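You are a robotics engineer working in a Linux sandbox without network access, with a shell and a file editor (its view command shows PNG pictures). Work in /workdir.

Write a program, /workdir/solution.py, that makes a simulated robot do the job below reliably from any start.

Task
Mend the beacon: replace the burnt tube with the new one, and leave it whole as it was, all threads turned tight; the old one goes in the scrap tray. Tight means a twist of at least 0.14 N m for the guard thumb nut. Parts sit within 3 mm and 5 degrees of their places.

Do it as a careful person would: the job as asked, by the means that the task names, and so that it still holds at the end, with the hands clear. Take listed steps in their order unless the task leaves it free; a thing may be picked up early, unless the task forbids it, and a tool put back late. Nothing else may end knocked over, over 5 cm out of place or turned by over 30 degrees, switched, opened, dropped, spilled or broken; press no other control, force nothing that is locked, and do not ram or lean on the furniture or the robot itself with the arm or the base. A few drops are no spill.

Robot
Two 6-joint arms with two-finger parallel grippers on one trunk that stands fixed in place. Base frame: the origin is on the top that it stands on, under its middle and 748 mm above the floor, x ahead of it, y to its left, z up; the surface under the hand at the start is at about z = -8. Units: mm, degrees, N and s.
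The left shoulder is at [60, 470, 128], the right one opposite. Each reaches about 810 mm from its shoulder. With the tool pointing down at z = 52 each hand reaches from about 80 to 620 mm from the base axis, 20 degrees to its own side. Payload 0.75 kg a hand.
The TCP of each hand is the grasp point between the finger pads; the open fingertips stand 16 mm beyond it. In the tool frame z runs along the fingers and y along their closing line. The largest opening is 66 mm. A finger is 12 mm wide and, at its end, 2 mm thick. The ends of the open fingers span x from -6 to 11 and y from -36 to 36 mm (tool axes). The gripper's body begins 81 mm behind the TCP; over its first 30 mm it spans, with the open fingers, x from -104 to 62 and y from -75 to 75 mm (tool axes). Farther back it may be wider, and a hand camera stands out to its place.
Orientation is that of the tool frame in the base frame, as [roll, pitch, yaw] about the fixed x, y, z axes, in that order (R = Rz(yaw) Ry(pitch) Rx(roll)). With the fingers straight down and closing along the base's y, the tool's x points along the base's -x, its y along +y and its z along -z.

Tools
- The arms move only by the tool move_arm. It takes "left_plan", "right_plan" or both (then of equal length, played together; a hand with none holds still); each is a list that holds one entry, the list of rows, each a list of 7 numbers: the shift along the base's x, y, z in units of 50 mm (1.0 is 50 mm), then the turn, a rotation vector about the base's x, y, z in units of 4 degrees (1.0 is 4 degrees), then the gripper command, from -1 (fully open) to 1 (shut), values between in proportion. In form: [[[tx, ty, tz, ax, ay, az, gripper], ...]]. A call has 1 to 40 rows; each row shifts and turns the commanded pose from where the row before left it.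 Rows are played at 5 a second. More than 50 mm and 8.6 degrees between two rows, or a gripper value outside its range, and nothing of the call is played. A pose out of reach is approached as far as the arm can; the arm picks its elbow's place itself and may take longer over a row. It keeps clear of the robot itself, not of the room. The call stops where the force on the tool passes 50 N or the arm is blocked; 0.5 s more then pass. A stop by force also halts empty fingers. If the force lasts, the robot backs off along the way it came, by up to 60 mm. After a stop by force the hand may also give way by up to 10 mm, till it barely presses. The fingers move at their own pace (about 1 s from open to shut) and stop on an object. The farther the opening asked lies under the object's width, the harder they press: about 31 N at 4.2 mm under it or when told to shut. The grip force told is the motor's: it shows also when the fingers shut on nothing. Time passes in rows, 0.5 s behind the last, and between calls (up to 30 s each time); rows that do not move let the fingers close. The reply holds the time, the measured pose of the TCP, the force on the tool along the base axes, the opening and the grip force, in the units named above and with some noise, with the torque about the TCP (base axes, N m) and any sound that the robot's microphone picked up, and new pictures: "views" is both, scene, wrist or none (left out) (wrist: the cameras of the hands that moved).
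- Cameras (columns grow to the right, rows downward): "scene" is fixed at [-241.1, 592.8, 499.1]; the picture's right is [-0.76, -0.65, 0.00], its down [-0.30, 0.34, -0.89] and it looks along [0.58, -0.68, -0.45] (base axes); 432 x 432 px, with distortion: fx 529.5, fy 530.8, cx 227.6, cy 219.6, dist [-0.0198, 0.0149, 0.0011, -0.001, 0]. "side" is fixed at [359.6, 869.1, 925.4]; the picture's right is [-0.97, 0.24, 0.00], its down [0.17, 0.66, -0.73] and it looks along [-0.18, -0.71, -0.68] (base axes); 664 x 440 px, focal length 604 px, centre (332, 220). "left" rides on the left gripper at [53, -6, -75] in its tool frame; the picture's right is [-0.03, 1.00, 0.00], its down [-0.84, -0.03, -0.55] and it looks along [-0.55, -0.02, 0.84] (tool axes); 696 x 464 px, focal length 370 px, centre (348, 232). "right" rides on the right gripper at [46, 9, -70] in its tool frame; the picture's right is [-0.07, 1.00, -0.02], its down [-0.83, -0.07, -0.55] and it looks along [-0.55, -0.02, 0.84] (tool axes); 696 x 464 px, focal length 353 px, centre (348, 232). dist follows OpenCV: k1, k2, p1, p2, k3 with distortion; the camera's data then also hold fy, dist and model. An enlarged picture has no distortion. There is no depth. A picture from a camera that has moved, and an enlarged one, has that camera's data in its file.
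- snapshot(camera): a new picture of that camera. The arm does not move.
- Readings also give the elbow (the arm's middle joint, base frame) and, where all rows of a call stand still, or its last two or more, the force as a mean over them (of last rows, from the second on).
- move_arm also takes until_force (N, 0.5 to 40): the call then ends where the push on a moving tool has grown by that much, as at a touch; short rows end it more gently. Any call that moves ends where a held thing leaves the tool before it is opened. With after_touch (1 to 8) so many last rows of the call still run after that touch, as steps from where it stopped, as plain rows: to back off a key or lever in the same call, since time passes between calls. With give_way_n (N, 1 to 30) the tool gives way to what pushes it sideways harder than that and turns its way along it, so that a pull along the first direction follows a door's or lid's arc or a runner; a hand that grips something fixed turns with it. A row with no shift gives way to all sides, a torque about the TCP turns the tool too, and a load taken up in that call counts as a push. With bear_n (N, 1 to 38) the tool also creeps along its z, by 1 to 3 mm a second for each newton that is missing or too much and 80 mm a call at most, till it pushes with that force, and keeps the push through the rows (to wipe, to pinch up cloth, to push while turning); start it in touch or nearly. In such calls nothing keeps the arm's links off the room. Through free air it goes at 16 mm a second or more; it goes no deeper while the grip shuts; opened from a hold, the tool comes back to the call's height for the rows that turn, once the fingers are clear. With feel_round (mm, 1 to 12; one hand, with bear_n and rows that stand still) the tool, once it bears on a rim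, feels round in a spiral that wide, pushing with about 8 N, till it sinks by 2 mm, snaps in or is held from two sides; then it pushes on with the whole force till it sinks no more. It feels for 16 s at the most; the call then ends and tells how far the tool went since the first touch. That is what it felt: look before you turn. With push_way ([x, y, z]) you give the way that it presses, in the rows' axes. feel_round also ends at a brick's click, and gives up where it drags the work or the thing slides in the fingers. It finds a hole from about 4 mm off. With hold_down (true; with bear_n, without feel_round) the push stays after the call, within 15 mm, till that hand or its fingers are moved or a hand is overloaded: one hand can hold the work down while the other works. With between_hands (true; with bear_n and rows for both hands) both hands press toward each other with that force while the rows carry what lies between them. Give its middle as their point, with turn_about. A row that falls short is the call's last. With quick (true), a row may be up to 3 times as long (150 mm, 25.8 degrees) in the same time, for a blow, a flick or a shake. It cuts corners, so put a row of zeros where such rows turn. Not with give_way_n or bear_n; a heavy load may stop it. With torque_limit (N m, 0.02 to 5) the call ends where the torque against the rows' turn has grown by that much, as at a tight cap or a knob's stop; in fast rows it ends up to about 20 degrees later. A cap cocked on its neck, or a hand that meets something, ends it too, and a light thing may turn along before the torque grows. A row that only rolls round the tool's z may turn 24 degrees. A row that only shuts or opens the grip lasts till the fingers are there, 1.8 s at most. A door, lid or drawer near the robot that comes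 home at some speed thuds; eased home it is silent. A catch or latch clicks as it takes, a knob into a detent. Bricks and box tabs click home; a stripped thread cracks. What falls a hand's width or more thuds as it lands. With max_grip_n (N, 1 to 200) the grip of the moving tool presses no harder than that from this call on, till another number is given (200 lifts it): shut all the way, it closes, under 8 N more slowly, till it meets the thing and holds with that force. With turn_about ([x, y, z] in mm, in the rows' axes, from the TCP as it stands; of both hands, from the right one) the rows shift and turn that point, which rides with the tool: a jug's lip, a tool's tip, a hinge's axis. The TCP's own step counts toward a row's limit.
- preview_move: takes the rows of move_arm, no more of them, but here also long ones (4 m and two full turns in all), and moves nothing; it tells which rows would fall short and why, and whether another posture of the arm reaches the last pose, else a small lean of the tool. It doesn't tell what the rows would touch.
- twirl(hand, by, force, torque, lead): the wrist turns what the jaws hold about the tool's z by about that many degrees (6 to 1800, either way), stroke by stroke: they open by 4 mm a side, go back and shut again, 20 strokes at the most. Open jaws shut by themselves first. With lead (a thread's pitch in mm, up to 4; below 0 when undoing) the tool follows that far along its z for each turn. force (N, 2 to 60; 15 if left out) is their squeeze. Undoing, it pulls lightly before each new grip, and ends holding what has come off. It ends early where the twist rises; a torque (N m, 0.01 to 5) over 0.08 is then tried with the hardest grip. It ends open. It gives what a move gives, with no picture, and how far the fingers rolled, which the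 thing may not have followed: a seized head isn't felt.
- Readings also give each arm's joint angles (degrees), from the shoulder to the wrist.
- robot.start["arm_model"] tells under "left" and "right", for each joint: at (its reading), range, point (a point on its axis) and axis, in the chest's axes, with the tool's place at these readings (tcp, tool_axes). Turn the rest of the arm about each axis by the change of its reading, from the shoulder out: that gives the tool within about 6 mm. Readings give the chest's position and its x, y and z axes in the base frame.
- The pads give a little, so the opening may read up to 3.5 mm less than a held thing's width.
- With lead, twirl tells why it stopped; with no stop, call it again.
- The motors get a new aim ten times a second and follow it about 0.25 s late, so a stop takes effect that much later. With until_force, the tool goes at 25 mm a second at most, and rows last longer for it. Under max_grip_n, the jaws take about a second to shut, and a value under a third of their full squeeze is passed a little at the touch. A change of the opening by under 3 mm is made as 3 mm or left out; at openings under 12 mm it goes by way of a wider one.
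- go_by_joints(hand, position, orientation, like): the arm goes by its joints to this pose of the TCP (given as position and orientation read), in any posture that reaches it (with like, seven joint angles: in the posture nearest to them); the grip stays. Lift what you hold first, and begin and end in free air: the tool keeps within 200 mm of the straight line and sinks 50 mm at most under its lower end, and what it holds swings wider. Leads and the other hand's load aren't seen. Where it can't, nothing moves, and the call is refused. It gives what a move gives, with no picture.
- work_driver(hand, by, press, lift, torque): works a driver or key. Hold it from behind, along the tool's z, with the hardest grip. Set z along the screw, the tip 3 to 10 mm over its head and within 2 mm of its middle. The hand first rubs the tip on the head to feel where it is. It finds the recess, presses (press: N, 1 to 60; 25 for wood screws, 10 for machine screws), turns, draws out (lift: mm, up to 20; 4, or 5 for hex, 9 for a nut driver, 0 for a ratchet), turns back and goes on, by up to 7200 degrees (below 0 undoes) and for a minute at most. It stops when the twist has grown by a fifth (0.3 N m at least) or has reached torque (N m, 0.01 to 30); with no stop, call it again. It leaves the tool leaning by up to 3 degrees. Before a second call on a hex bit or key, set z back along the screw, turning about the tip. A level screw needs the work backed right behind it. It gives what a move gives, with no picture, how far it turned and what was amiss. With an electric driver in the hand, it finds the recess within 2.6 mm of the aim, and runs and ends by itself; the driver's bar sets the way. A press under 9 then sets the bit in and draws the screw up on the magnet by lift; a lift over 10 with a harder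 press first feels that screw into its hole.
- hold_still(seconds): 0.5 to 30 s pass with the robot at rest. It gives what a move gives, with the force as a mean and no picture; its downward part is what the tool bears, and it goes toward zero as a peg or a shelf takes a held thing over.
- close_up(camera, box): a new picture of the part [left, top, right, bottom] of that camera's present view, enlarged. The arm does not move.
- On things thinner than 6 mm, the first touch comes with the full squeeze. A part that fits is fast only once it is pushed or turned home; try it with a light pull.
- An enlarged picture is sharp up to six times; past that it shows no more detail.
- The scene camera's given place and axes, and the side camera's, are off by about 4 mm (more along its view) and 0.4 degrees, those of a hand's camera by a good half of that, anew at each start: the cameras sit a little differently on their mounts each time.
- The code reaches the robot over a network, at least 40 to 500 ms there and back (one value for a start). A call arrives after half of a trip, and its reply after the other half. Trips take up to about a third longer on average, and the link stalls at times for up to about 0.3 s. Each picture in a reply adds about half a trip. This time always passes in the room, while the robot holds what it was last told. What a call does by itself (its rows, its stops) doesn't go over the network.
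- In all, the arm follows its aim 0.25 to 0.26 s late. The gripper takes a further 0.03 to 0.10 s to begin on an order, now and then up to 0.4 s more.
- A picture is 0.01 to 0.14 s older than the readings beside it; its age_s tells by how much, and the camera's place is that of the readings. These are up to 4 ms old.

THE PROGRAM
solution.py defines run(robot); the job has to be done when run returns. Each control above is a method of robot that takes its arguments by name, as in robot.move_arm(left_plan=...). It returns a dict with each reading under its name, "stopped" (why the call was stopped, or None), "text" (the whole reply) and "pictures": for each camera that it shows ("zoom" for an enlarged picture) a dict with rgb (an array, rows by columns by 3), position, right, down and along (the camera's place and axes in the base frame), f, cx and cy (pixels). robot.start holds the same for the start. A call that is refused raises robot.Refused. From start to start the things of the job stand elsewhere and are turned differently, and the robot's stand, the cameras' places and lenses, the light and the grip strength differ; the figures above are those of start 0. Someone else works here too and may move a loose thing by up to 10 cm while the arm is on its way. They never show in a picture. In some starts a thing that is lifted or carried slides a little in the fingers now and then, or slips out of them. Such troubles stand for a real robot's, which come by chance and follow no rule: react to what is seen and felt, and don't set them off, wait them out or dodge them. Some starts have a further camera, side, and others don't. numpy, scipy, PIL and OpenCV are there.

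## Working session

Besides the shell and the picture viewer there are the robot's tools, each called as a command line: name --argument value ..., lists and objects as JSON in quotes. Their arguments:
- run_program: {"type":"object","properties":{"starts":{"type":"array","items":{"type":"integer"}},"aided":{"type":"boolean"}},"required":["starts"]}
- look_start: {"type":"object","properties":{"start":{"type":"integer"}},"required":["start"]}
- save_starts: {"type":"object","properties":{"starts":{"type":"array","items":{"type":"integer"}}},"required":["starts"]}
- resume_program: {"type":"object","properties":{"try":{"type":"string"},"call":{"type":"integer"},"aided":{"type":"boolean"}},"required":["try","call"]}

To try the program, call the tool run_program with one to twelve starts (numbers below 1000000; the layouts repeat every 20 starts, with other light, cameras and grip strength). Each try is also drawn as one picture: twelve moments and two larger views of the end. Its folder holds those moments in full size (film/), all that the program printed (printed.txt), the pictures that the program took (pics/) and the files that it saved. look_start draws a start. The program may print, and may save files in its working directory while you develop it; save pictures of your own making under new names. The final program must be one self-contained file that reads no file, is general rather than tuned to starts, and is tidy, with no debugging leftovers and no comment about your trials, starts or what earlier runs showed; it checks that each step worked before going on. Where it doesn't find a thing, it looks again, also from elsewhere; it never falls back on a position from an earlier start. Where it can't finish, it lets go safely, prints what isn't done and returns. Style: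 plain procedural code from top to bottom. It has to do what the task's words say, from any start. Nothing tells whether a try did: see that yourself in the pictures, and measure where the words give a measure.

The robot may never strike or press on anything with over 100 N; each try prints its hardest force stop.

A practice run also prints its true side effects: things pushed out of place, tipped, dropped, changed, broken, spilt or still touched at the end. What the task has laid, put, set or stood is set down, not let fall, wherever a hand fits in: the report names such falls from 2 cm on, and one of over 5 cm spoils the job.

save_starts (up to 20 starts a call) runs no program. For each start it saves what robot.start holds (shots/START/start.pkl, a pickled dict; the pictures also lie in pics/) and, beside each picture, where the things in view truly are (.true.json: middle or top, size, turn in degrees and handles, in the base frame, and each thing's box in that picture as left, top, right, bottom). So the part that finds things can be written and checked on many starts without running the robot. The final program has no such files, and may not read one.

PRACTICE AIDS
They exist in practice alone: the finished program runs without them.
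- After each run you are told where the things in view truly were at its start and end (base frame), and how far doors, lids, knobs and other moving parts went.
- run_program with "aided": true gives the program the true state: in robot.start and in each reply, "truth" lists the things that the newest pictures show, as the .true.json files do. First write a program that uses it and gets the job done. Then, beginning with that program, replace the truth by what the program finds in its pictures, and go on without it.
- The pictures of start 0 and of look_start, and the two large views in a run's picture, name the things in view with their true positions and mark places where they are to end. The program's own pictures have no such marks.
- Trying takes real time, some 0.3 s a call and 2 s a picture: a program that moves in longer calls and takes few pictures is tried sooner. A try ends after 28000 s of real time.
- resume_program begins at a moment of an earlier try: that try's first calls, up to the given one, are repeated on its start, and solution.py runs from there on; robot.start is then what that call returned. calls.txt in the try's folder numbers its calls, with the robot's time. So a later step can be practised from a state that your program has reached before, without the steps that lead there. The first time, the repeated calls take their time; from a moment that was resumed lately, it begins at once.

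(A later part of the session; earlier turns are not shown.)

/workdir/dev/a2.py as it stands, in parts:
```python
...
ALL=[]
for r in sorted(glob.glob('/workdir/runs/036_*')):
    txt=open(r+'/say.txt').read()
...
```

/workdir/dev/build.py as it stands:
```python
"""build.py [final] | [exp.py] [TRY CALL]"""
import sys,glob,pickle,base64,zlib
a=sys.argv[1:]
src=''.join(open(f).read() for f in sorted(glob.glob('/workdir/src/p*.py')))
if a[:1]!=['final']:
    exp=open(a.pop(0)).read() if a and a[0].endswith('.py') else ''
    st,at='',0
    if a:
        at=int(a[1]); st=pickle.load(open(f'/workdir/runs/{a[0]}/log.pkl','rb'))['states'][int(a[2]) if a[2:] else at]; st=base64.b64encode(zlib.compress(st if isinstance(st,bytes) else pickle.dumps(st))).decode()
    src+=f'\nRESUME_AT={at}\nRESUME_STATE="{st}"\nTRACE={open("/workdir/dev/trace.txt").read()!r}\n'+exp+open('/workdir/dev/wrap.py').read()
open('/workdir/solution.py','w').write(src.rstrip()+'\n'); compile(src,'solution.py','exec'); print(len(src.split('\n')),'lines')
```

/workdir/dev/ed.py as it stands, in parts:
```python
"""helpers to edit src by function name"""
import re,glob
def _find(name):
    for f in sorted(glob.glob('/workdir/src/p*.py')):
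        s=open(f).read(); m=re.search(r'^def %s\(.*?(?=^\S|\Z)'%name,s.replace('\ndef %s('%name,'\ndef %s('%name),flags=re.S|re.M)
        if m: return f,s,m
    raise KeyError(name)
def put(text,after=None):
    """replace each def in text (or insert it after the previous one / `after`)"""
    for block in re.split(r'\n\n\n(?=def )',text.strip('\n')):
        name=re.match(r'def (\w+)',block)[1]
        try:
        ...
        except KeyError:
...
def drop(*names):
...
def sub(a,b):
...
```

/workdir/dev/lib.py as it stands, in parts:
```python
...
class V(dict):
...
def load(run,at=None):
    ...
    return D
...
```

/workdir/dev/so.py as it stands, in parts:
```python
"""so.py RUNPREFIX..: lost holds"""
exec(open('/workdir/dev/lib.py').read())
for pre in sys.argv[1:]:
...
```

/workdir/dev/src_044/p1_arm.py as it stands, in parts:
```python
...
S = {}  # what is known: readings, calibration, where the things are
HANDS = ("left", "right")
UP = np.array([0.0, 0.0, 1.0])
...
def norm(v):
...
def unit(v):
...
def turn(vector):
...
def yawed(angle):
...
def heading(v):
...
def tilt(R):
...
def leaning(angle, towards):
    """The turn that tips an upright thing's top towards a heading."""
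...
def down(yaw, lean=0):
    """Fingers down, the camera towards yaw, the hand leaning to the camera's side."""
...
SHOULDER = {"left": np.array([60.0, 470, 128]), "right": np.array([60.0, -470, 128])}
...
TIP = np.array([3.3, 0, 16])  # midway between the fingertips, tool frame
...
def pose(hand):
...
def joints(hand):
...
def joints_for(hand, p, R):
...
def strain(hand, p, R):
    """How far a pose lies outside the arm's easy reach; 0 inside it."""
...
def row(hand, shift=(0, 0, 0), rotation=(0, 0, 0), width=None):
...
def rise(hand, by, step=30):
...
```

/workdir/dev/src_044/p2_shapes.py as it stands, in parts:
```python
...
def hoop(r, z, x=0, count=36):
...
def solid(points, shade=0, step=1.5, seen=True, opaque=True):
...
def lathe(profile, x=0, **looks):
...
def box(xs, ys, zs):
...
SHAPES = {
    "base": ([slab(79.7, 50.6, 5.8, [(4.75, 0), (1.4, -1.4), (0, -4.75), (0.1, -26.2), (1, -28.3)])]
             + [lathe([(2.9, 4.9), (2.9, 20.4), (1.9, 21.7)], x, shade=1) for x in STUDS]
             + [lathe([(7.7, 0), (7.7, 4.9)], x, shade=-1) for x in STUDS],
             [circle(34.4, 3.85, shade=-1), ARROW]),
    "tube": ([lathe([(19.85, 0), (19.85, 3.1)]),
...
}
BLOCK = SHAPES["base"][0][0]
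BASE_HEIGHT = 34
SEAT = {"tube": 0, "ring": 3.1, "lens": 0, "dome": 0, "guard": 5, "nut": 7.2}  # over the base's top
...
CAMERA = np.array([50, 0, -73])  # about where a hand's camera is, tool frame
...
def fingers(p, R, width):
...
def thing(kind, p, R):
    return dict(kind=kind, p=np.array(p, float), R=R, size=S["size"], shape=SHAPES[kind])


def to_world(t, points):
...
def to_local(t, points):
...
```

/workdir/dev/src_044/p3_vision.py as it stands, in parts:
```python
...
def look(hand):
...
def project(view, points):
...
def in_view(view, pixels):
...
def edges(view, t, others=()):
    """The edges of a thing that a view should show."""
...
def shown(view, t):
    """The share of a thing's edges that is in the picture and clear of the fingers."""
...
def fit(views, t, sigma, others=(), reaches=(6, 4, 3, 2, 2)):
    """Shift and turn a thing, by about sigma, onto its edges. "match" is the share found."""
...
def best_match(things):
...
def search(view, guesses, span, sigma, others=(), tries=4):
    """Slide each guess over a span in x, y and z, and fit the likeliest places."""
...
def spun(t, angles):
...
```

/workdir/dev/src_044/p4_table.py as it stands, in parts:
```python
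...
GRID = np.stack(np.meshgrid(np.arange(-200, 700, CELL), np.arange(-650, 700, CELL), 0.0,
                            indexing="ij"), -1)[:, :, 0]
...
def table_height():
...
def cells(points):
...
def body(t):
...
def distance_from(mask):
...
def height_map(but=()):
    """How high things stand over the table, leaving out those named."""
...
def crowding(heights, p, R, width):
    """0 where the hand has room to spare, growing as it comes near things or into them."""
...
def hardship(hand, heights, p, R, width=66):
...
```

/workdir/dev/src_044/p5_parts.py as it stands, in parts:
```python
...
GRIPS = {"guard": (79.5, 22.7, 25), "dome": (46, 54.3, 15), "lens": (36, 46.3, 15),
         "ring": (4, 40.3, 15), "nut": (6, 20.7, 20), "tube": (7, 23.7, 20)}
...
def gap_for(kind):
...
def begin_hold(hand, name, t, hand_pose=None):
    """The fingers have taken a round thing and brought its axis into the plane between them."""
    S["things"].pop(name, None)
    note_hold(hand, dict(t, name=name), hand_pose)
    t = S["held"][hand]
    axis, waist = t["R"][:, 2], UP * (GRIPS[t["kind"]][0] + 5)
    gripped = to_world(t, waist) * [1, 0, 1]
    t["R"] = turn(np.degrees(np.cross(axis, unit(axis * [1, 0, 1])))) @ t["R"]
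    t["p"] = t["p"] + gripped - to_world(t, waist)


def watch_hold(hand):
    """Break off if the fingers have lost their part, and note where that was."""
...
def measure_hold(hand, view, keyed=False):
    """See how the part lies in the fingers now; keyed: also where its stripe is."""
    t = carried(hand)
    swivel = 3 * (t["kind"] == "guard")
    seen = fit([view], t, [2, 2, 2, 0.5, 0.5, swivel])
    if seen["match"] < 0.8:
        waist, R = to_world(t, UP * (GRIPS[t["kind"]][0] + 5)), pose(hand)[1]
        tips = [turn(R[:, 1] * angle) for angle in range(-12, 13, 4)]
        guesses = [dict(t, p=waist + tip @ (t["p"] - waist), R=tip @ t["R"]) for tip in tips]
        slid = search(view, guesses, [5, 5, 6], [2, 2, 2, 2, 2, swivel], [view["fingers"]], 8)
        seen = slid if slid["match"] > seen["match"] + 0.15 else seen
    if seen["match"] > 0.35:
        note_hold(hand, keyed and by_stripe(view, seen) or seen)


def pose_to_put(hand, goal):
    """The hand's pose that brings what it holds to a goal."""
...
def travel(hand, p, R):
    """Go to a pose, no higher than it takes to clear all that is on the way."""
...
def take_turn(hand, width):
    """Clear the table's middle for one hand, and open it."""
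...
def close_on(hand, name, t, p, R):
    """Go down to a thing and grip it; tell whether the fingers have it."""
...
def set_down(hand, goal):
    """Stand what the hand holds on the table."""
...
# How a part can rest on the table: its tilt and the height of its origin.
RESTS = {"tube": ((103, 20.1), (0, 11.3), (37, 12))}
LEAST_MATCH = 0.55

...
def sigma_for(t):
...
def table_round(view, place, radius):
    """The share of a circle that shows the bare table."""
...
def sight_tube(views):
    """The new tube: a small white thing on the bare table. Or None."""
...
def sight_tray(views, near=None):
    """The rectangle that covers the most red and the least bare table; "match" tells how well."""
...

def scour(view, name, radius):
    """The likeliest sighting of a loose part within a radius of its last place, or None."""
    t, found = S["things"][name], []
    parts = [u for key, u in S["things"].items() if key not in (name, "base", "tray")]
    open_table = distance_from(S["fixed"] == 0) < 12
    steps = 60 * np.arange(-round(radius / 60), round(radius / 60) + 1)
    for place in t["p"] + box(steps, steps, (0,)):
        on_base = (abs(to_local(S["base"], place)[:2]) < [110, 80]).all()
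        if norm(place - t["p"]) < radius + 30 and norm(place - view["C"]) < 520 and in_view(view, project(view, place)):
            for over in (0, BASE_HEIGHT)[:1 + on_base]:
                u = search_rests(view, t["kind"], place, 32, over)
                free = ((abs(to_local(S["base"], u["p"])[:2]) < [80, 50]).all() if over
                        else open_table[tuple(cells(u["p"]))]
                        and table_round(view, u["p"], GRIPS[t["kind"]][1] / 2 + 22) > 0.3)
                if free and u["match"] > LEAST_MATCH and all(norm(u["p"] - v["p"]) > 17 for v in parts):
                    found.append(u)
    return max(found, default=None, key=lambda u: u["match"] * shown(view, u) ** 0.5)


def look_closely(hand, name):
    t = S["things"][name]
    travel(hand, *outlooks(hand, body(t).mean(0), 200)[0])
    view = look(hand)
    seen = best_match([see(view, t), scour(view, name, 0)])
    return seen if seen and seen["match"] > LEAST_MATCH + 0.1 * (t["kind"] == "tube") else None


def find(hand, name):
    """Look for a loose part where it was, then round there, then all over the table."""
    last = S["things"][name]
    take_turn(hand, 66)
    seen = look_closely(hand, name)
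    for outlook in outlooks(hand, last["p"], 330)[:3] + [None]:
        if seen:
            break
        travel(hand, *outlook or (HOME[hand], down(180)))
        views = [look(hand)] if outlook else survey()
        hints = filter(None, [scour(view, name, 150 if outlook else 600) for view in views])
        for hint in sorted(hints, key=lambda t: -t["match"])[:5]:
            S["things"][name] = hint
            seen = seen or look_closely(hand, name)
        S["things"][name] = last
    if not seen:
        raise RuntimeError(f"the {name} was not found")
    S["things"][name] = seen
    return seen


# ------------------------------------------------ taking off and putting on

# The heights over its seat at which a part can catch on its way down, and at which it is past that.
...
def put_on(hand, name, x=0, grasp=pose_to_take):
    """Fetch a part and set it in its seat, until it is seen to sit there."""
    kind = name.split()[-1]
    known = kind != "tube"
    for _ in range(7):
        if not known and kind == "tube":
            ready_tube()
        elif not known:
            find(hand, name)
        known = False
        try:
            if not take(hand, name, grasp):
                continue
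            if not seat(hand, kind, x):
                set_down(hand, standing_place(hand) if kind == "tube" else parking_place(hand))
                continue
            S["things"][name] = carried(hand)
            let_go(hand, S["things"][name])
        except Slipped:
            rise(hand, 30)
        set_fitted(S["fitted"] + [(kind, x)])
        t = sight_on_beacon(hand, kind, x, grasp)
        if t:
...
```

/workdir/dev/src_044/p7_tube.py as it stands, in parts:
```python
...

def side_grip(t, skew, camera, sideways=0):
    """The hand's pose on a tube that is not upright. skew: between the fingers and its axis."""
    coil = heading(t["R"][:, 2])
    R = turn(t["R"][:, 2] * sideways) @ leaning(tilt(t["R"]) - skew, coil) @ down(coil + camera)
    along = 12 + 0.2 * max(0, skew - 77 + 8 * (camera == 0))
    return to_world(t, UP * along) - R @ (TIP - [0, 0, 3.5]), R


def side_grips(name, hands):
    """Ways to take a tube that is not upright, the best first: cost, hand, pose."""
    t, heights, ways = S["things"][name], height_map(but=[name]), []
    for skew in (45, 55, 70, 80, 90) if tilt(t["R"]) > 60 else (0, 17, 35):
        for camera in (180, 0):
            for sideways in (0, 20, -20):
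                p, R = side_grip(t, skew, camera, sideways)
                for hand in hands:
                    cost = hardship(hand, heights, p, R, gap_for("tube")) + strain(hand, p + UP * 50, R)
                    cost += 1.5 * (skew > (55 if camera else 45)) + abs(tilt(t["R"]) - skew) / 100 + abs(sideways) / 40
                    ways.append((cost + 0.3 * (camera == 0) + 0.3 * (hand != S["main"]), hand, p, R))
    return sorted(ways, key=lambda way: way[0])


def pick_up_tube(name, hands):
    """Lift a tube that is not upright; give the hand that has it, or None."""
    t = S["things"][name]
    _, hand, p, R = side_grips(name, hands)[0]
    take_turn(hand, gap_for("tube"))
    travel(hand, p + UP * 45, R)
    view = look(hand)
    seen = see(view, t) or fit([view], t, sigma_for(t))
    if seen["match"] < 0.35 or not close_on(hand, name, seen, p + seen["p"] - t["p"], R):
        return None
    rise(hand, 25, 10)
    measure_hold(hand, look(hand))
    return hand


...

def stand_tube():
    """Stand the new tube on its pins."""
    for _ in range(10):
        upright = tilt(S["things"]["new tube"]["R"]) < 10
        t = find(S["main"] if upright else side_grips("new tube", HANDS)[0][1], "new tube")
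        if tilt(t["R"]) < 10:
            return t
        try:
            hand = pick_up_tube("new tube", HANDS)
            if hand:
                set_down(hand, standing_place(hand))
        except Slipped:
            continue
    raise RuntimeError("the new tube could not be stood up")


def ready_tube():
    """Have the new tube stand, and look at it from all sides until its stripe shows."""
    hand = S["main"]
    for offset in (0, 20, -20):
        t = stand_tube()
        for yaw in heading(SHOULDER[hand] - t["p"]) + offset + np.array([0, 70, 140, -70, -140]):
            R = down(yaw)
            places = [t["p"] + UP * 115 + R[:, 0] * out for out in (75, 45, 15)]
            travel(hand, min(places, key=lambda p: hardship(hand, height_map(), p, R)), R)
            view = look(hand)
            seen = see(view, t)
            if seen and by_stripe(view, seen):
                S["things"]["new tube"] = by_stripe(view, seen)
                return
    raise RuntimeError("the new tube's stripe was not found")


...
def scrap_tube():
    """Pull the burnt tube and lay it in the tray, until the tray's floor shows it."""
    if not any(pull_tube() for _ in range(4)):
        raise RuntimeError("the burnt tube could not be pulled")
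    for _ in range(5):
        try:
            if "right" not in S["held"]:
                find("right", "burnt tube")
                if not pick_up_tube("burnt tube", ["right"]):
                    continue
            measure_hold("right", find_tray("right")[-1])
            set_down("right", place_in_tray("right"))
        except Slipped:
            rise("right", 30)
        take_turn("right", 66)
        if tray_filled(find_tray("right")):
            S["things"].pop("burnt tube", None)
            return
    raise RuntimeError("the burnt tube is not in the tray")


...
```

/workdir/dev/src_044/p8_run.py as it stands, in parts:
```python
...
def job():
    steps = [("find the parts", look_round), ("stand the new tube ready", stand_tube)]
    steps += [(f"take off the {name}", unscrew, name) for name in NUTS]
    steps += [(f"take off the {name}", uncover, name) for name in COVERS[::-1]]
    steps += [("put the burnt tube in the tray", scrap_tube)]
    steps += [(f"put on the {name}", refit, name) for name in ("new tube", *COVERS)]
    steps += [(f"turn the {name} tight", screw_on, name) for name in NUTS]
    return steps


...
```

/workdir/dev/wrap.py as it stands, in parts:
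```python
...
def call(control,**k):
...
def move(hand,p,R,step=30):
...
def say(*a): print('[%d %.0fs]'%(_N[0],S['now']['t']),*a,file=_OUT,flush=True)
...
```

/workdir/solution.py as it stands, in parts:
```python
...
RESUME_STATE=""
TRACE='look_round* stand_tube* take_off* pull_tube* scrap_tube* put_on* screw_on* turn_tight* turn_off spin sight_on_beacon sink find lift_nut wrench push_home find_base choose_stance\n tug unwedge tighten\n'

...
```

View /workdir/dev/t.png

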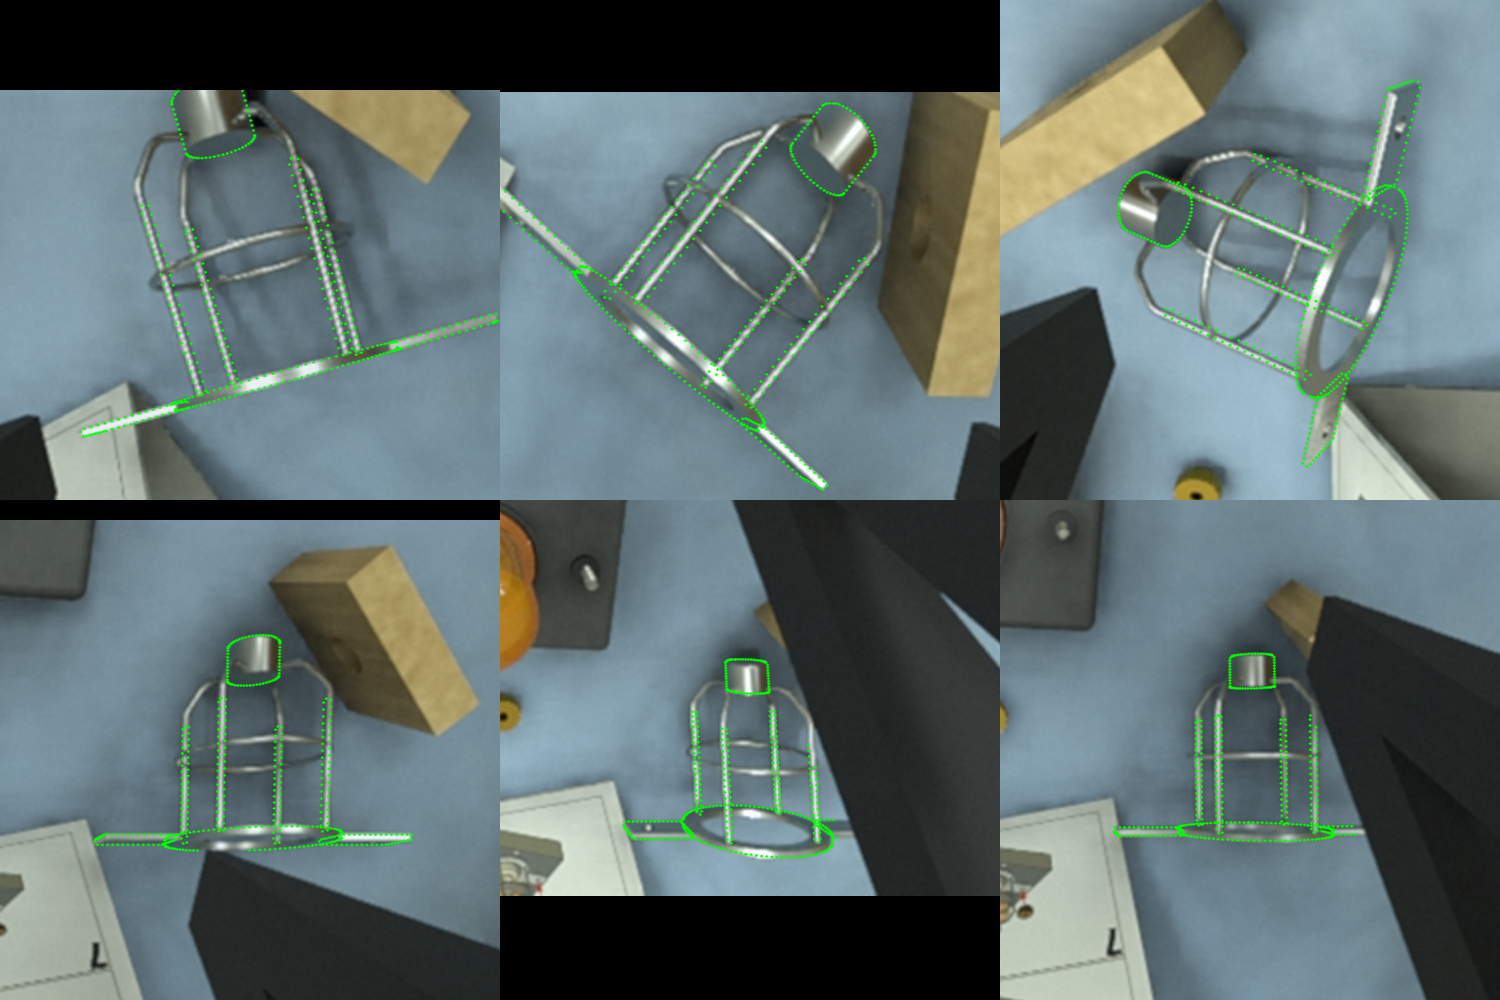

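```bash
cd /workdir && python - <<'E'
import sys; sys.path.insert(0,'dev')
from ed import *
sub('''BLOCK = SHAPES["base"][0][0]
''','''FROM_THE_SIDE = {  # what shows of a part that lies
    "guard": ([*SHAPES["guard"][0][:2], lathe([(38.95, 0), (38.95, 2.4)], step=2.5, opaque=False)]
              + [solid(box((39 * x, 71.7 * x), (-10.7, 10.7), (0, 2.4)), step=2.5, opaque=False) for x in (1, -1)]
              + [solid(np.vstack([hoop(1.2, z, count=12) + bar for z in (2.4, 62)]), step=3, opaque=False)
                 for bar in box((-24, 24), (-24, 24), (0,))], []),
    "nut": (SHAPES["nut"][0] + [lathe([(7, 0), (7, 3.5)], step=1)], []),
}
BLOCK = SHAPES["base"][0][0]
''')
sub('''    return dict(kind=kind, p=np.array(p, float), R=R, size=S["size"], shape=SHAPES[kind])
''','''    shape = tilt(R) > 60 and FROM_THE_SIDE.get(kind) or SHAPES[kind]
    return dict(kind=kind, p=np.array(p, float), R=R, size=S["size"], shape=shape)
''')
sub('''RESTS = {"tube": ((103, 20.1), (0, 11.3), (37, 12))}
''','''RESTS = {"tube": ((0, 11.3), (103, 20.1), (37, 12)), "guard": ((0, 0), (112.7, 49.4), (102, 38.6)),
         "dome": ((0, 0), (95.7, 33.2)), "lens": ((0, 0), (90, 23.15)), "ring": ((0, 0), (87, 19.6)),
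         "nut": ((0, 0), (90, 10.35))}
''')
put('''def shown(view, t, others=()):
    """The share of a thing's edges that is in the picture and clear of the fingers and of other things."""
    pixels = project(view, edges(view, t, [*others, view["fingers"]])[:, :3])
    return in_view(view, pixels).sum() / max(len(edges(view, t)), 1)


def facing(target, R, distance, aside=0):
    """Where the TCP has to be for its camera to show a target clear of the fingers."""
    return target - R @ (CAMERA + distance * unit(np.array([-0.36, aside, 0.93])))


def outlooks(hand, target, distance, aside=0):
    """Poses that show a target, the easiest first."""
    heights, home = height_map(), heading(SHOULDER[hand] - target)
    found = []
    for yaw in (0, 60, -60, 120, -120):
        turns = [leaning(lean, home) @ down(home + yaw) for lean in (0, 15, -15, 30, 45)]
        poses = [(facing(target, R, distance + more, aside), R) for more in (0, 50) for R in turns]
        costs = [strain(hand, p, R) + crowding(heights, p - UP * 10, R, 66) for p, R in poses]
        found.append((min(costs), poses[np.argmin(costs)]))
    found.sort(key=lambda pair: pair[0])
    return [outlook for cost, outlook in found if cost < found[0][0] + 3]


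def resting(kind, place, over=0):
    """For each way in which a part can rest on the table, or at a height over it: guesses of it round a place."""
    ways = []
    for angle, height in RESTS[kind]:
        t = thing(kind, np.r_[place[:2], table_height() + (over + height) * S["size"]], turn([angle, 0, 0]))
        guesses = spun(t, range(0, 360, 15) if angle else range(0, 180, 10) if kind == "guard" else [0])
        ways.append([dict(u, p=u["p"] - (body(u).mean(0) - u["p"]) * [0.7, 0.7, 0]) for u in guesses])
    return ways


def see(view, t):
    """The thing as the view shows it near its last place, or None."""
    others = [u for u in S["things"].values() if norm(u["p"] - t["p"]) > 40]
    turns = (0, -15, 15) if sigma_for(t)[5] else (0,)
    seen = search(view, spun(t, turns), [15, 15, 0], sigma_for(t), others)
    return seen if seen["match"] > LEAST_MATCH and shown(view, seen, others) > 0.3 else None


def look_closely(hand, name):
    """A loose part as it is seen from near by, or None. A weak sighting counts once a second view agrees."""
    t, weak = S["things"][name], []
    for outlook in outlooks(hand, body(t).mean(0), 250 if t["kind"] == "guard" else 200)[:3]:
        travel(hand, *outlook)
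        view = look(hand)
        seen = best_match([see(view, t), scour(view, name, 0)])
        if seen and (seen["match"] > 0.7 or any(norm(body(seen).mean(0) - middle) < 4 for middle in weak)):
            return seen
        if not seen and not weak:
            break
        weak += [body(seen).mean(0)] if seen else []
    return None


def find_tray(hand):
    """Look at the tray, past either side of what the hand holds, until most of it has shown; give the views."""
    last = target = S["things"]["tray"]["p"]
    views = []
    for aside in (0, 0.42, -0.42, 0.42, -0.42, 0.42, -0.42)[hand in S["held"]:]:
        poses = outlooks(hand, target, 360, aside)
        travel(hand, *poses[len(views) // 2 % len(poses)])
        views.append(look(hand))
        tray = sight_tray(views, last)
        if tray["match"] > 0.8:
            break
        target = tray["p"] if tray["match"] > 0.15 else last
    if tray["match"] < 0.45:
        raise RuntimeError("the scrap tray was not found")
    S["things"]["tray"] = tray
    return views
''')
drop('side_grip','side_grips','pick_up_tube','standing_place','stand_tube')
sub('''# ------------------------------------------------ taking off and putting on
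''','''# -------------------------------------------------------- standing parts up

def side_grip(t, skew, camera, sideways=0):
    """The hand's pose on a part that is not upright. skew: between the fingers and its axis."""
    top = heading(t["R"][:, 2])
    R = turn(t["R"][:, 2] * sideways) @ leaning(tilt(t["R"]) - skew, top) @ down(top + camera)
    along = waist_of(t) + UP * 0.2 * max(0, skew - 77 + 8 * (camera == 0))
    return to_world(t, along) - R @ (TIP - [0, 0, 3.5]), R


def side_grips(name, hands):
    """Ways to take a part that is not upright, the best first: cost, hand, pose."""
    t, heights, ways = S["things"][name], height_map(but=[name]), []
    tall = waist_of(t)[2] > 30
    for skew in (45, 55, 70, 80, 90) if tilt(t["R"]) > 60 else (0, 17, 35):
        for camera in (180, 0):
            cannot_stand = skew > (55 if camera else 45) + 15 * tall
            for sideways in (0, 20, -20):
                p, R = side_grip(t, skew, camera, sideways)
                for hand in hands:
                    cost = hardship(hand, heights, p, R, gap_for(t["kind"])) + strain(hand, p + UP * 50, R)
                    cost += 1.5 * cannot_stand + abs(tilt(t["R"]) - skew) / 100 + abs(sideways) / 40
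                    ways.append((cost + 0.3 * (camera == 0) + 0.3 * (hand != S["main"]), hand, p, R))
    return sorted(ways, key=lambda way: way[0])


def pick_up(name, hands):
    """Lift a part that is not upright; give the hand that has it, or None."""
    t = S["things"][name]
    _, hand, p, R = side_grips(name, hands)[0]
    take_turn(hand, gap_for(t["kind"]))
    travel(hand, p + UP * (33 + GRIPS[t["kind"]][1] / 2), R)
    view = look(hand)
    seen = see(view, t) or fit([view], t, sigma_for(t))
    if seen["match"] < 0.35 or not close_on(hand, name, seen, p + to_world(seen, waist_of(t))
                                            - to_world(t, waist_of(t)), R):
        return None
    rise(hand, 25, 10)
    measure_hold(hand, look(hand))
    return hand


def standing_place(hand):
    """Where and how the hand can stand the part that it holds, or else lay it ready for that."""
    heights, held = height_map(), S["held"][hand]
    kind, back = held["kind"], -held["R"][2]  # towards the wrist, in the part's frame
    room = distance_from((heights > 0) | (GRID[..., 0] < 20) | (S["ceiling"] < 80))
    room -= norm(to_local(held, body(held))[:, :2]).max()
    cost = 0.3 * norm(GRID - S["base"]["p"]) - 4 * np.minimum(room, 50) + 1e4 * (room < 15)
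    for arm in {hand, S["main"]}:
        cost += (norm((GRID - SHOULDER[arm])[..., :2]) - 370) ** 2 / 120
    best = (np.inf, None)
    for angle, height in RESTS[kind][:2]:
        possible = angle or back[2] > 0.51 - waist_of(held)[2] / 200
        for i in np.argsort(cost[::4, ::4], axis=None)[:100] if possible else ():
            place = GRID[::4, ::4].reshape(-1, 3)[i] + UP * (table_height() + height * S["size"])
            spent = cost[::4, ::4].flat[i] + 50 * strain(S["main"], place + UP * 90, down(180)) + angle
            for towards in range(0, 360, 20) if spent < best[0] else ():
                t = thing(kind, place, leaning(-angle, towards) @ yawed(towards - heading(back)))
                uses = [(hand, *pose_to_put(hand, t))] + [(S["main"], *side_grip(t, 55, 180))] * (angle > 0)
                trouble = sum(strain(arm, p, R) + strain(arm, p + UP * 60, R) for arm, p, R in uses)
                if spent + 50 * trouble < best[0]:
                    trouble += sum(crowding(heights, p, R, gap_for(kind)) for _, p, R in uses)
                    swing = abs(joints_for(*uses[0]) - joints(hand))[3:].sum()
                    best = min(best, (spent + 50 * trouble + 0.1 * swing, t), key=lambda pair: pair[0])
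    return best[1]


def stand_up(name):
    """Find a loose part and, if it lies, stand it up."""
    for _ in range(10):
        upright = tilt(S["things"][name]["R"]) < 10
        t = find(S["main"] if upright else side_grips(name, HANDS)[0][1], name)
        if tilt(t["R"]) < 10:
            return t
        try:
            hand = pick_up(name, HANDS)
            if hand:
                set_down(hand, standing_place(hand))
        except Slipped:
            continue
    raise RuntimeError(f"the {name} could not be stood up")


# ------------------------------------------------ taking off and putting on
''')
put('''def waist_of(t):
    """The point of a part that comes between the pads."""
    return UP * (GRIPS[t["kind"]][0] + 5)
''',after='gap_for')
sub('''axis, waist = t["R"][:, 2], UP * (GRIPS[t["kind"]][0] + 5)''','''axis, waist = t["R"][:, 2], waist_of(t)''')
sub('''to_world(t, UP * (GRIPS[t["kind"]][0] + 5)), pose''','''to_world(t, waist_of(t)), pose''')
sub('''        t = stand_tube()
''','''        t = stand_up("new tube")
''')
sub('''pick_up_tube("burnt tube"''','''pick_up("burnt tube"''')
sub('''("stand the new tube ready", stand_tube)''','''("stand the new tube ready", stand_up, "new tube")''')
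sub('''                find(hand, name)
                taken = take''','''                stand_up(name)
                taken = take''')
sub('''        elif not known:
            find(hand, name)''','''        elif not known:
            stand_up(name)''')
E
head -5 src/p7*; python dev/undef.py; sed -i 's/stand_tube\*/stand_up* pick_up look_closely find_tray/' dev/trace.txt
cat > dev/t6.py <<'E'
exec(open('/workdir/dev/lib.py').read())
import collections
R=collections.defaultdict(list)
for r in sorted(glob.glob('/workdir/runs/036_*')+glob.glob('/workdir/runs/044_*')):
    D=load(r.split('/')[-1]); V={v['id']:v for v in D['views']}
    for f in D['fits']:
        if f['who'][-1]=='see' and f['match']>.45:
            v=V[f['view']]; t=dict(thing(f['kind'],f['p'],f['R']),size=f['size'])
            R[f['kind'],f['who'][-2]].append((f['match'],in_view(v,f['px']).sum()/max(1,len(edges(v,t)))))
for k in sorted(R): a=np.array(R[k]); print(k,len(a),'match',np.sort(a[:,0])[:6],np.median(a[:,0]).round(2),'shown',np.sort(a[:,1])[:5])
E
python dev/t6.py
```

```text
# --------------------------------------------------------------- the tubes

def ready_tube():
    """Have the new tube stand, and look at it from all sides until its stripe shows."""
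unused ['bar', 'run']
long lines 0Traceback (most recent call last):
  File "/workdir/dev/t6.py", line 5, in <module>
    D=load(r.split('/')[-1]); V={v['id']:v for v in D['views']}
  File "<string>", line 12, in load
TypeError: 'dict' object is not callable
```

```bash
cd /workdir && sed -i 's/V={/VV={/; s/v=V\[/v=VV[/' dev/t6.py && python dev/t6.py; grep -n "MARK" runs/044_start32/say.txt | cut -c1-80
```

```text
('dome', 'look_closely') 1 match [0.84] 0.84 shown [1.]
('dome', 'take') 21 match [0.74 0.83 0.87 0.88 0.88 0.89] 0.91 shown [0.48 0.66 0.73 0.78 0.91]
('dome', 'take_off') 23 match [0.83 0.83 0.86 0.86 0.87 0.88] 0.92 shown [0.41 0.58 0.68 0.7  0.71]
('guard', 'take') 21 match [0.66 0.67 0.69 0.69 0.73 0.73] 0.75 shown [0.73 0.79 0.87 0.87 0.9 ]
('guard', 'take_off') 23 match [0.64 0.67 0.69 0.7  0.71 0.73] 0.77 shown [0.59 0.79 0.8  0.8  0.87]
('lens', 'look_closely') 3 match [0.48 0.58 0.6 ] 0.58 shown [1. 1. 1.]
('lens', 'take') 21 match [0.56 0.59 0.62 0.64 0.65 0.65] 0.71 shown [0.78 0.87 0.9  0.97 1.  ]
('lens', 'take_off') 22 match [0.52 0.56 0.57 0.6  0.65 0.65] 0.71 shown [0.75 0.85 0.87 0.89 1.  ]
('nut', 'take') 39 match [0.64 0.65 0.69 0.7  0.72 0.73] 0.8 shown [1. 1. 1. 1. 1.]
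('nut', 'take_off') 46 match [0.62 0.64 0.68 0.68 0.69 0.76] 0.8 shown [1. 1. 1. 1. 1.]
('ring', 'look_closely') 1 match [0.93] 0.93 shown [1.]
('ring', 'take') 21 match [0.7  0.73 0.76 0.77 0.77 0.78] 0.82 shown [1. 1. 1. 1. 1.]
('ring', 'take_off') 22 match [0.74 0.74 0.75 0.77 0.78 0.78] 0.82 shown [1. 1. 1. 1. 1.]
('tube', 'look_closely') 98 match [0.57 0.58 0.58 0.59 0.59 0.6 ] 0.81 shown [0.34 1.   1.   1.   1.  ]
('tube', 'pick_up_tube') 43 match [0.51 0.58 0.66 0.66 0.67 0.68] 0.82 shown [0.45 0.53 0.59 0.84 0.89]
('tube', 'ready_tube') 75 match [0.57 0.6  0.6  0.65 0.65 0.66] 0.77 shown [1. 1. 1. 1. 1.]
('tube', 'take') 23 match [0.72 0.73 0.73 0.74 0.75 0.79] 0.83 shown [0.87 0.94 1.   1.   1.  ]
1:[0 0s] MARK look_round()
3:[52 96s] MARK stand_tube()
8:[91 163s] MARK take_off(left first nut 60)
17:[199 365s] MARK take_off(left second nut -60)
28:[333 619s] MARK take_off(left guard)
31:[367 659s] MARK take_off(left dome)
34:[399 694s] MARK take_off(left lens)
37:[431 728s] MARK take_off(left ring)
40:[469 767s] MARK scrap_tube()
41:[469 767s] MARK pull_tube()
46:[552 889s] MARK put_on(left new tube)
47:[552 889s] MARK stand_tube()
55:[614 964s] MARK put_on(left ring)
60:[677 1025s] MARK put_on(left lens)
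65:[747 1094s] MARK put_on(left dome)
70:[816 1161s] MARK put_on(left guard)
73:[869 1236s] MARK end
```

```bash
cd /workdir && grep -n "LEAST_MATCH" src/* && cat > dev/t6.py <<'E'
exec(open('/workdir/dev/lib.py').read())
s=SHAPES['tube']; alt=([s[0][0],lathe([(11.85,1.5),(11.85,18.2),(11.05,19)]),s[0][2]],s[1])
A=[]
for r in sorted(glob.glob('/workdir/runs/044_*')):
    D=load(r.split('/')[-1]); VV={v['id']:v for v in D['views']}
    for f in D['fits']:
        if f['who'][-1]=='see' and f['match']>.5 and f['kind']=='tube':
            v=VV[f['view']]; t=dict(thing(f['kind'],f['p'],f['R']),size=f['size'])
            a=fit([v],t,sigma_for(t)); b=fit([v],dict(t,shape=alt),sigma_for(t))
            A.append((tilt(t['R']),a['match'],b['match'],norm(a['p']-b['p'])))
A=np.array(A)
for m in (A[:,0]<10,A[:,0]>10): print(m.sum(),np.percentile(A[m,1:],[0,10,50,90,100],axis=0).T)
E
python dev/t6.py
```

```text
src/p5_parts.py:183:LEAST_MATCH = 0.55
src/p5_parts.py:256:        if seen["match"] > LEAST_MATCH + 0.05:
src/p5_parts.py:260:    return seen if seen["match"] > LEAST_MATCH - 0.05 else None
src/p5_parts.py:328:    return seen if seen["match"] > LEAST_MATCH and shown(view, seen, others) > 0.3 else None
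src/p5_parts.py:345:                if free and u["match"] > LEAST_MATCH and all(norm(u["p"] - v["p"]) > 17 for v in parts):
65 [[0.6  0.7  0.79 0.89 0.92]
 [0.64 0.68 0.79 0.91 0.97]
 [0.01 0.02 0.07 0.24 0.93]]
47 [[0.37 0.59 0.83 0.96 0.99]
 [0.4  0.61 0.83 0.96 0.99]
 [0.   0.   0.05 0.44 1.16]]
```

```bash
cd /workdir && python - <<'E'
import sys; sys.path.insert(0,'dev')
from ed import *
sub('''LEAST_MATCH = 0.55
''','''LEAST_MATCH = {**dict.fromkeys(RESTS, 0.55), "tube": 0.5, "lens": 0.45}
''')
sub('''> LEAST_MATCH + 0.05:''','''> 0.6:''')
sub('''> LEAST_MATCH - 0.05 else''','''> 0.5 else''')
sub('''seen["match"] > LEAST_MATCH and''','''seen["match"] > LEAST_MATCH[t["kind"]] and''')
put('''def scour(view, name, radius):
    """The likeliest sighting of a loose part within a radius of its last place, or None."""
    t, found = S["things"][name], []
    parts = [u for key, u in S["things"].items() if key not in (name, "base", "tray")]
    to_open_table = distance_from(S["fixed"] == 0)
    steps = 60 * np.arange(-round(radius / 60), round(radius / 60) + 1)
    middle = np.r_[(0.3 * t["p"] + 0.7 * body(t).mean(0))[:2], table_height()]
    for place in middle + box(steps, steps, (0,)):
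        near = norm(place - middle) < radius + 30 and norm(place - view["C"]) < 520
        if not (near and to_open_table[tuple(cells(place))] < 45 and in_view(view, project(view, place))):
            continue
        on_base = (abs(to_local(S["base"], place)[:2]) < [110, 80]).all()
        for over in (0, BASE_HEIGHT)[:1 + on_base]:
            u = search_rests(view, t["kind"], place, 32, over)
            free = ((abs(to_local(S["base"], u["p"])[:2]) < [80, 50]).all() if over
                    else to_open_table[tuple(cells(u["p"]))] < 12
                    and table_round(view, u["p"], GRIPS[t["kind"]][1] / 2 + 22) > 0.3)
            if free and u["match"] > LEAST_MATCH[t["kind"]] and all(norm(u["p"] - v["p"]) > 17 for v in parts):
                found.append(u)
    return max(found, default=None, key=lambda u: u["match"] * shown(view, u) ** 0.5)


def search_rests(view, kind, place, span, over=0):
    """The best fit of a part that rests in any way near a place."""
    fits = [search(view, guesses, [span, span, 0], sigma_for(guesses[0])) for guesses in resting(kind, place, over)]
    return max(fits, key=lambda t: t["match"] * shown(view, t) ** 0.25)
''')
E
python dev/undef.py
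cat > dev/t6.py <<'E'
exec(open('/workdir/dev/lib.py').read())
D=load('044_start32',836)
for v in D['views']:
    if 836<=v['n']<=856:
        t0=time.time(); f=scour(v,'guard',150); print(v['n'],f and (f['p'],heading(f['R'][:,2]),tilt(f['R']),f['match']),time.time()-t0)
D=load('044_start26',52)
t=sight_tube([v for v in D['views'] if v['n']<=52]); print(t['p'],t['match'])
E
python dev/t6.py
cat > dev/drop.py <<'E'

_travel0=travel; _dropped=set()
def travel(hand,p,R):
    if hand in S['held']:
        t=S['held'][hand]; key=(t['name'],'pop' in S.get('dev','') or not S['fitted'] or 'new tube' not in S['things'])
        if key not in _dropped and 'ceiling' in S and S['now']['t']>250:
            _dropped.add(key); rg=np.random.RandomState(int(S['now']['t']*1000)%2**31)
            if rg.rand()<DROP_P:
                at,R0=pose(hand); mode=rg.randint(3); top=max(at[2],table_height()+150)
                on_base=norm((at-S['base']['p'])[:2])<80
                if on_base or mode==2:
                    goal=p+UP*rg.uniform(30,90) if on_base else at+UP*rg.uniform(30,90)
                    _travel0(hand,goal,R if on_base else R0)
                else: move(hand,at+UP*rg.uniform(30,90),R0)
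                if mode:
                    at,R0=pose(hand); move(hand,at,leaning(32,heading(SHOULDER[hand]-at)+rg.uniform(-70,70))@R0)
                say('DROP',t['name'],mode,pose(hand)[0]); print('DROP',t['name'],mode,end='; ')
                call('move_arm',**{hand+'_plan':[[row(hand,width=66)]*4+[row(hand)]*6]}); watch_hold(hand)
    _travel0(hand,p,R)
DROP_P=0.3
E
sed -i 's/_T0>3600 or S\[.now.\]\[.t.\]>3300/_T0>5000 or S["now"]["t"]>4800/' dev/wrap.py; grep -n "dev time cap" dev/wrap.py; python dev/build.py dev/drop.py
```

```text
unused ['bar', 'run']
long lines 0
836 None 15.770844459533691
838 (array([386.15, 357.1 ,  39.6 ]), np.float64(-179.8485043579943), np.float64(112.68208831881645), np.float64(0.9187417467041771)) 13.784633159637451
840 (array([386.07, 357.22,  39.6 ]), np.float64(-179.95474177827813), np.float64(113.01524884982824), np.float64(0.7799019819161606)) 10.956034421920776
842 (array([386.3 , 356.76,  40.51]), np.float64(179.8702289101118), np.float64(112.47419451282984), np.float64(0.7775155100709116)) 12.67788028717041
847 (array([387.13, 358.14,  39.19]), np.float64(-178.62679351290987), np.float64(110.15913859463423), np.float64(0.7503291992649722)) 9.606049537658691
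849 None 3.7212255001068115
851 None 1.2275464534759521
853 None 2.346263885498047
855 (array([384.46, 357.22,  39.72]), np.float64(179.32180195707264), np.float64(115.36932716416243), np.float64(0.8054116203060633)) 7.317539215087891
[359.22 326.35  13.51] 0.9457831325301205
11:    if _tm.time()-_T0>5000 or S["now"]["t"]>4800: raise KeyError('dev time cap')
2134 lines
```

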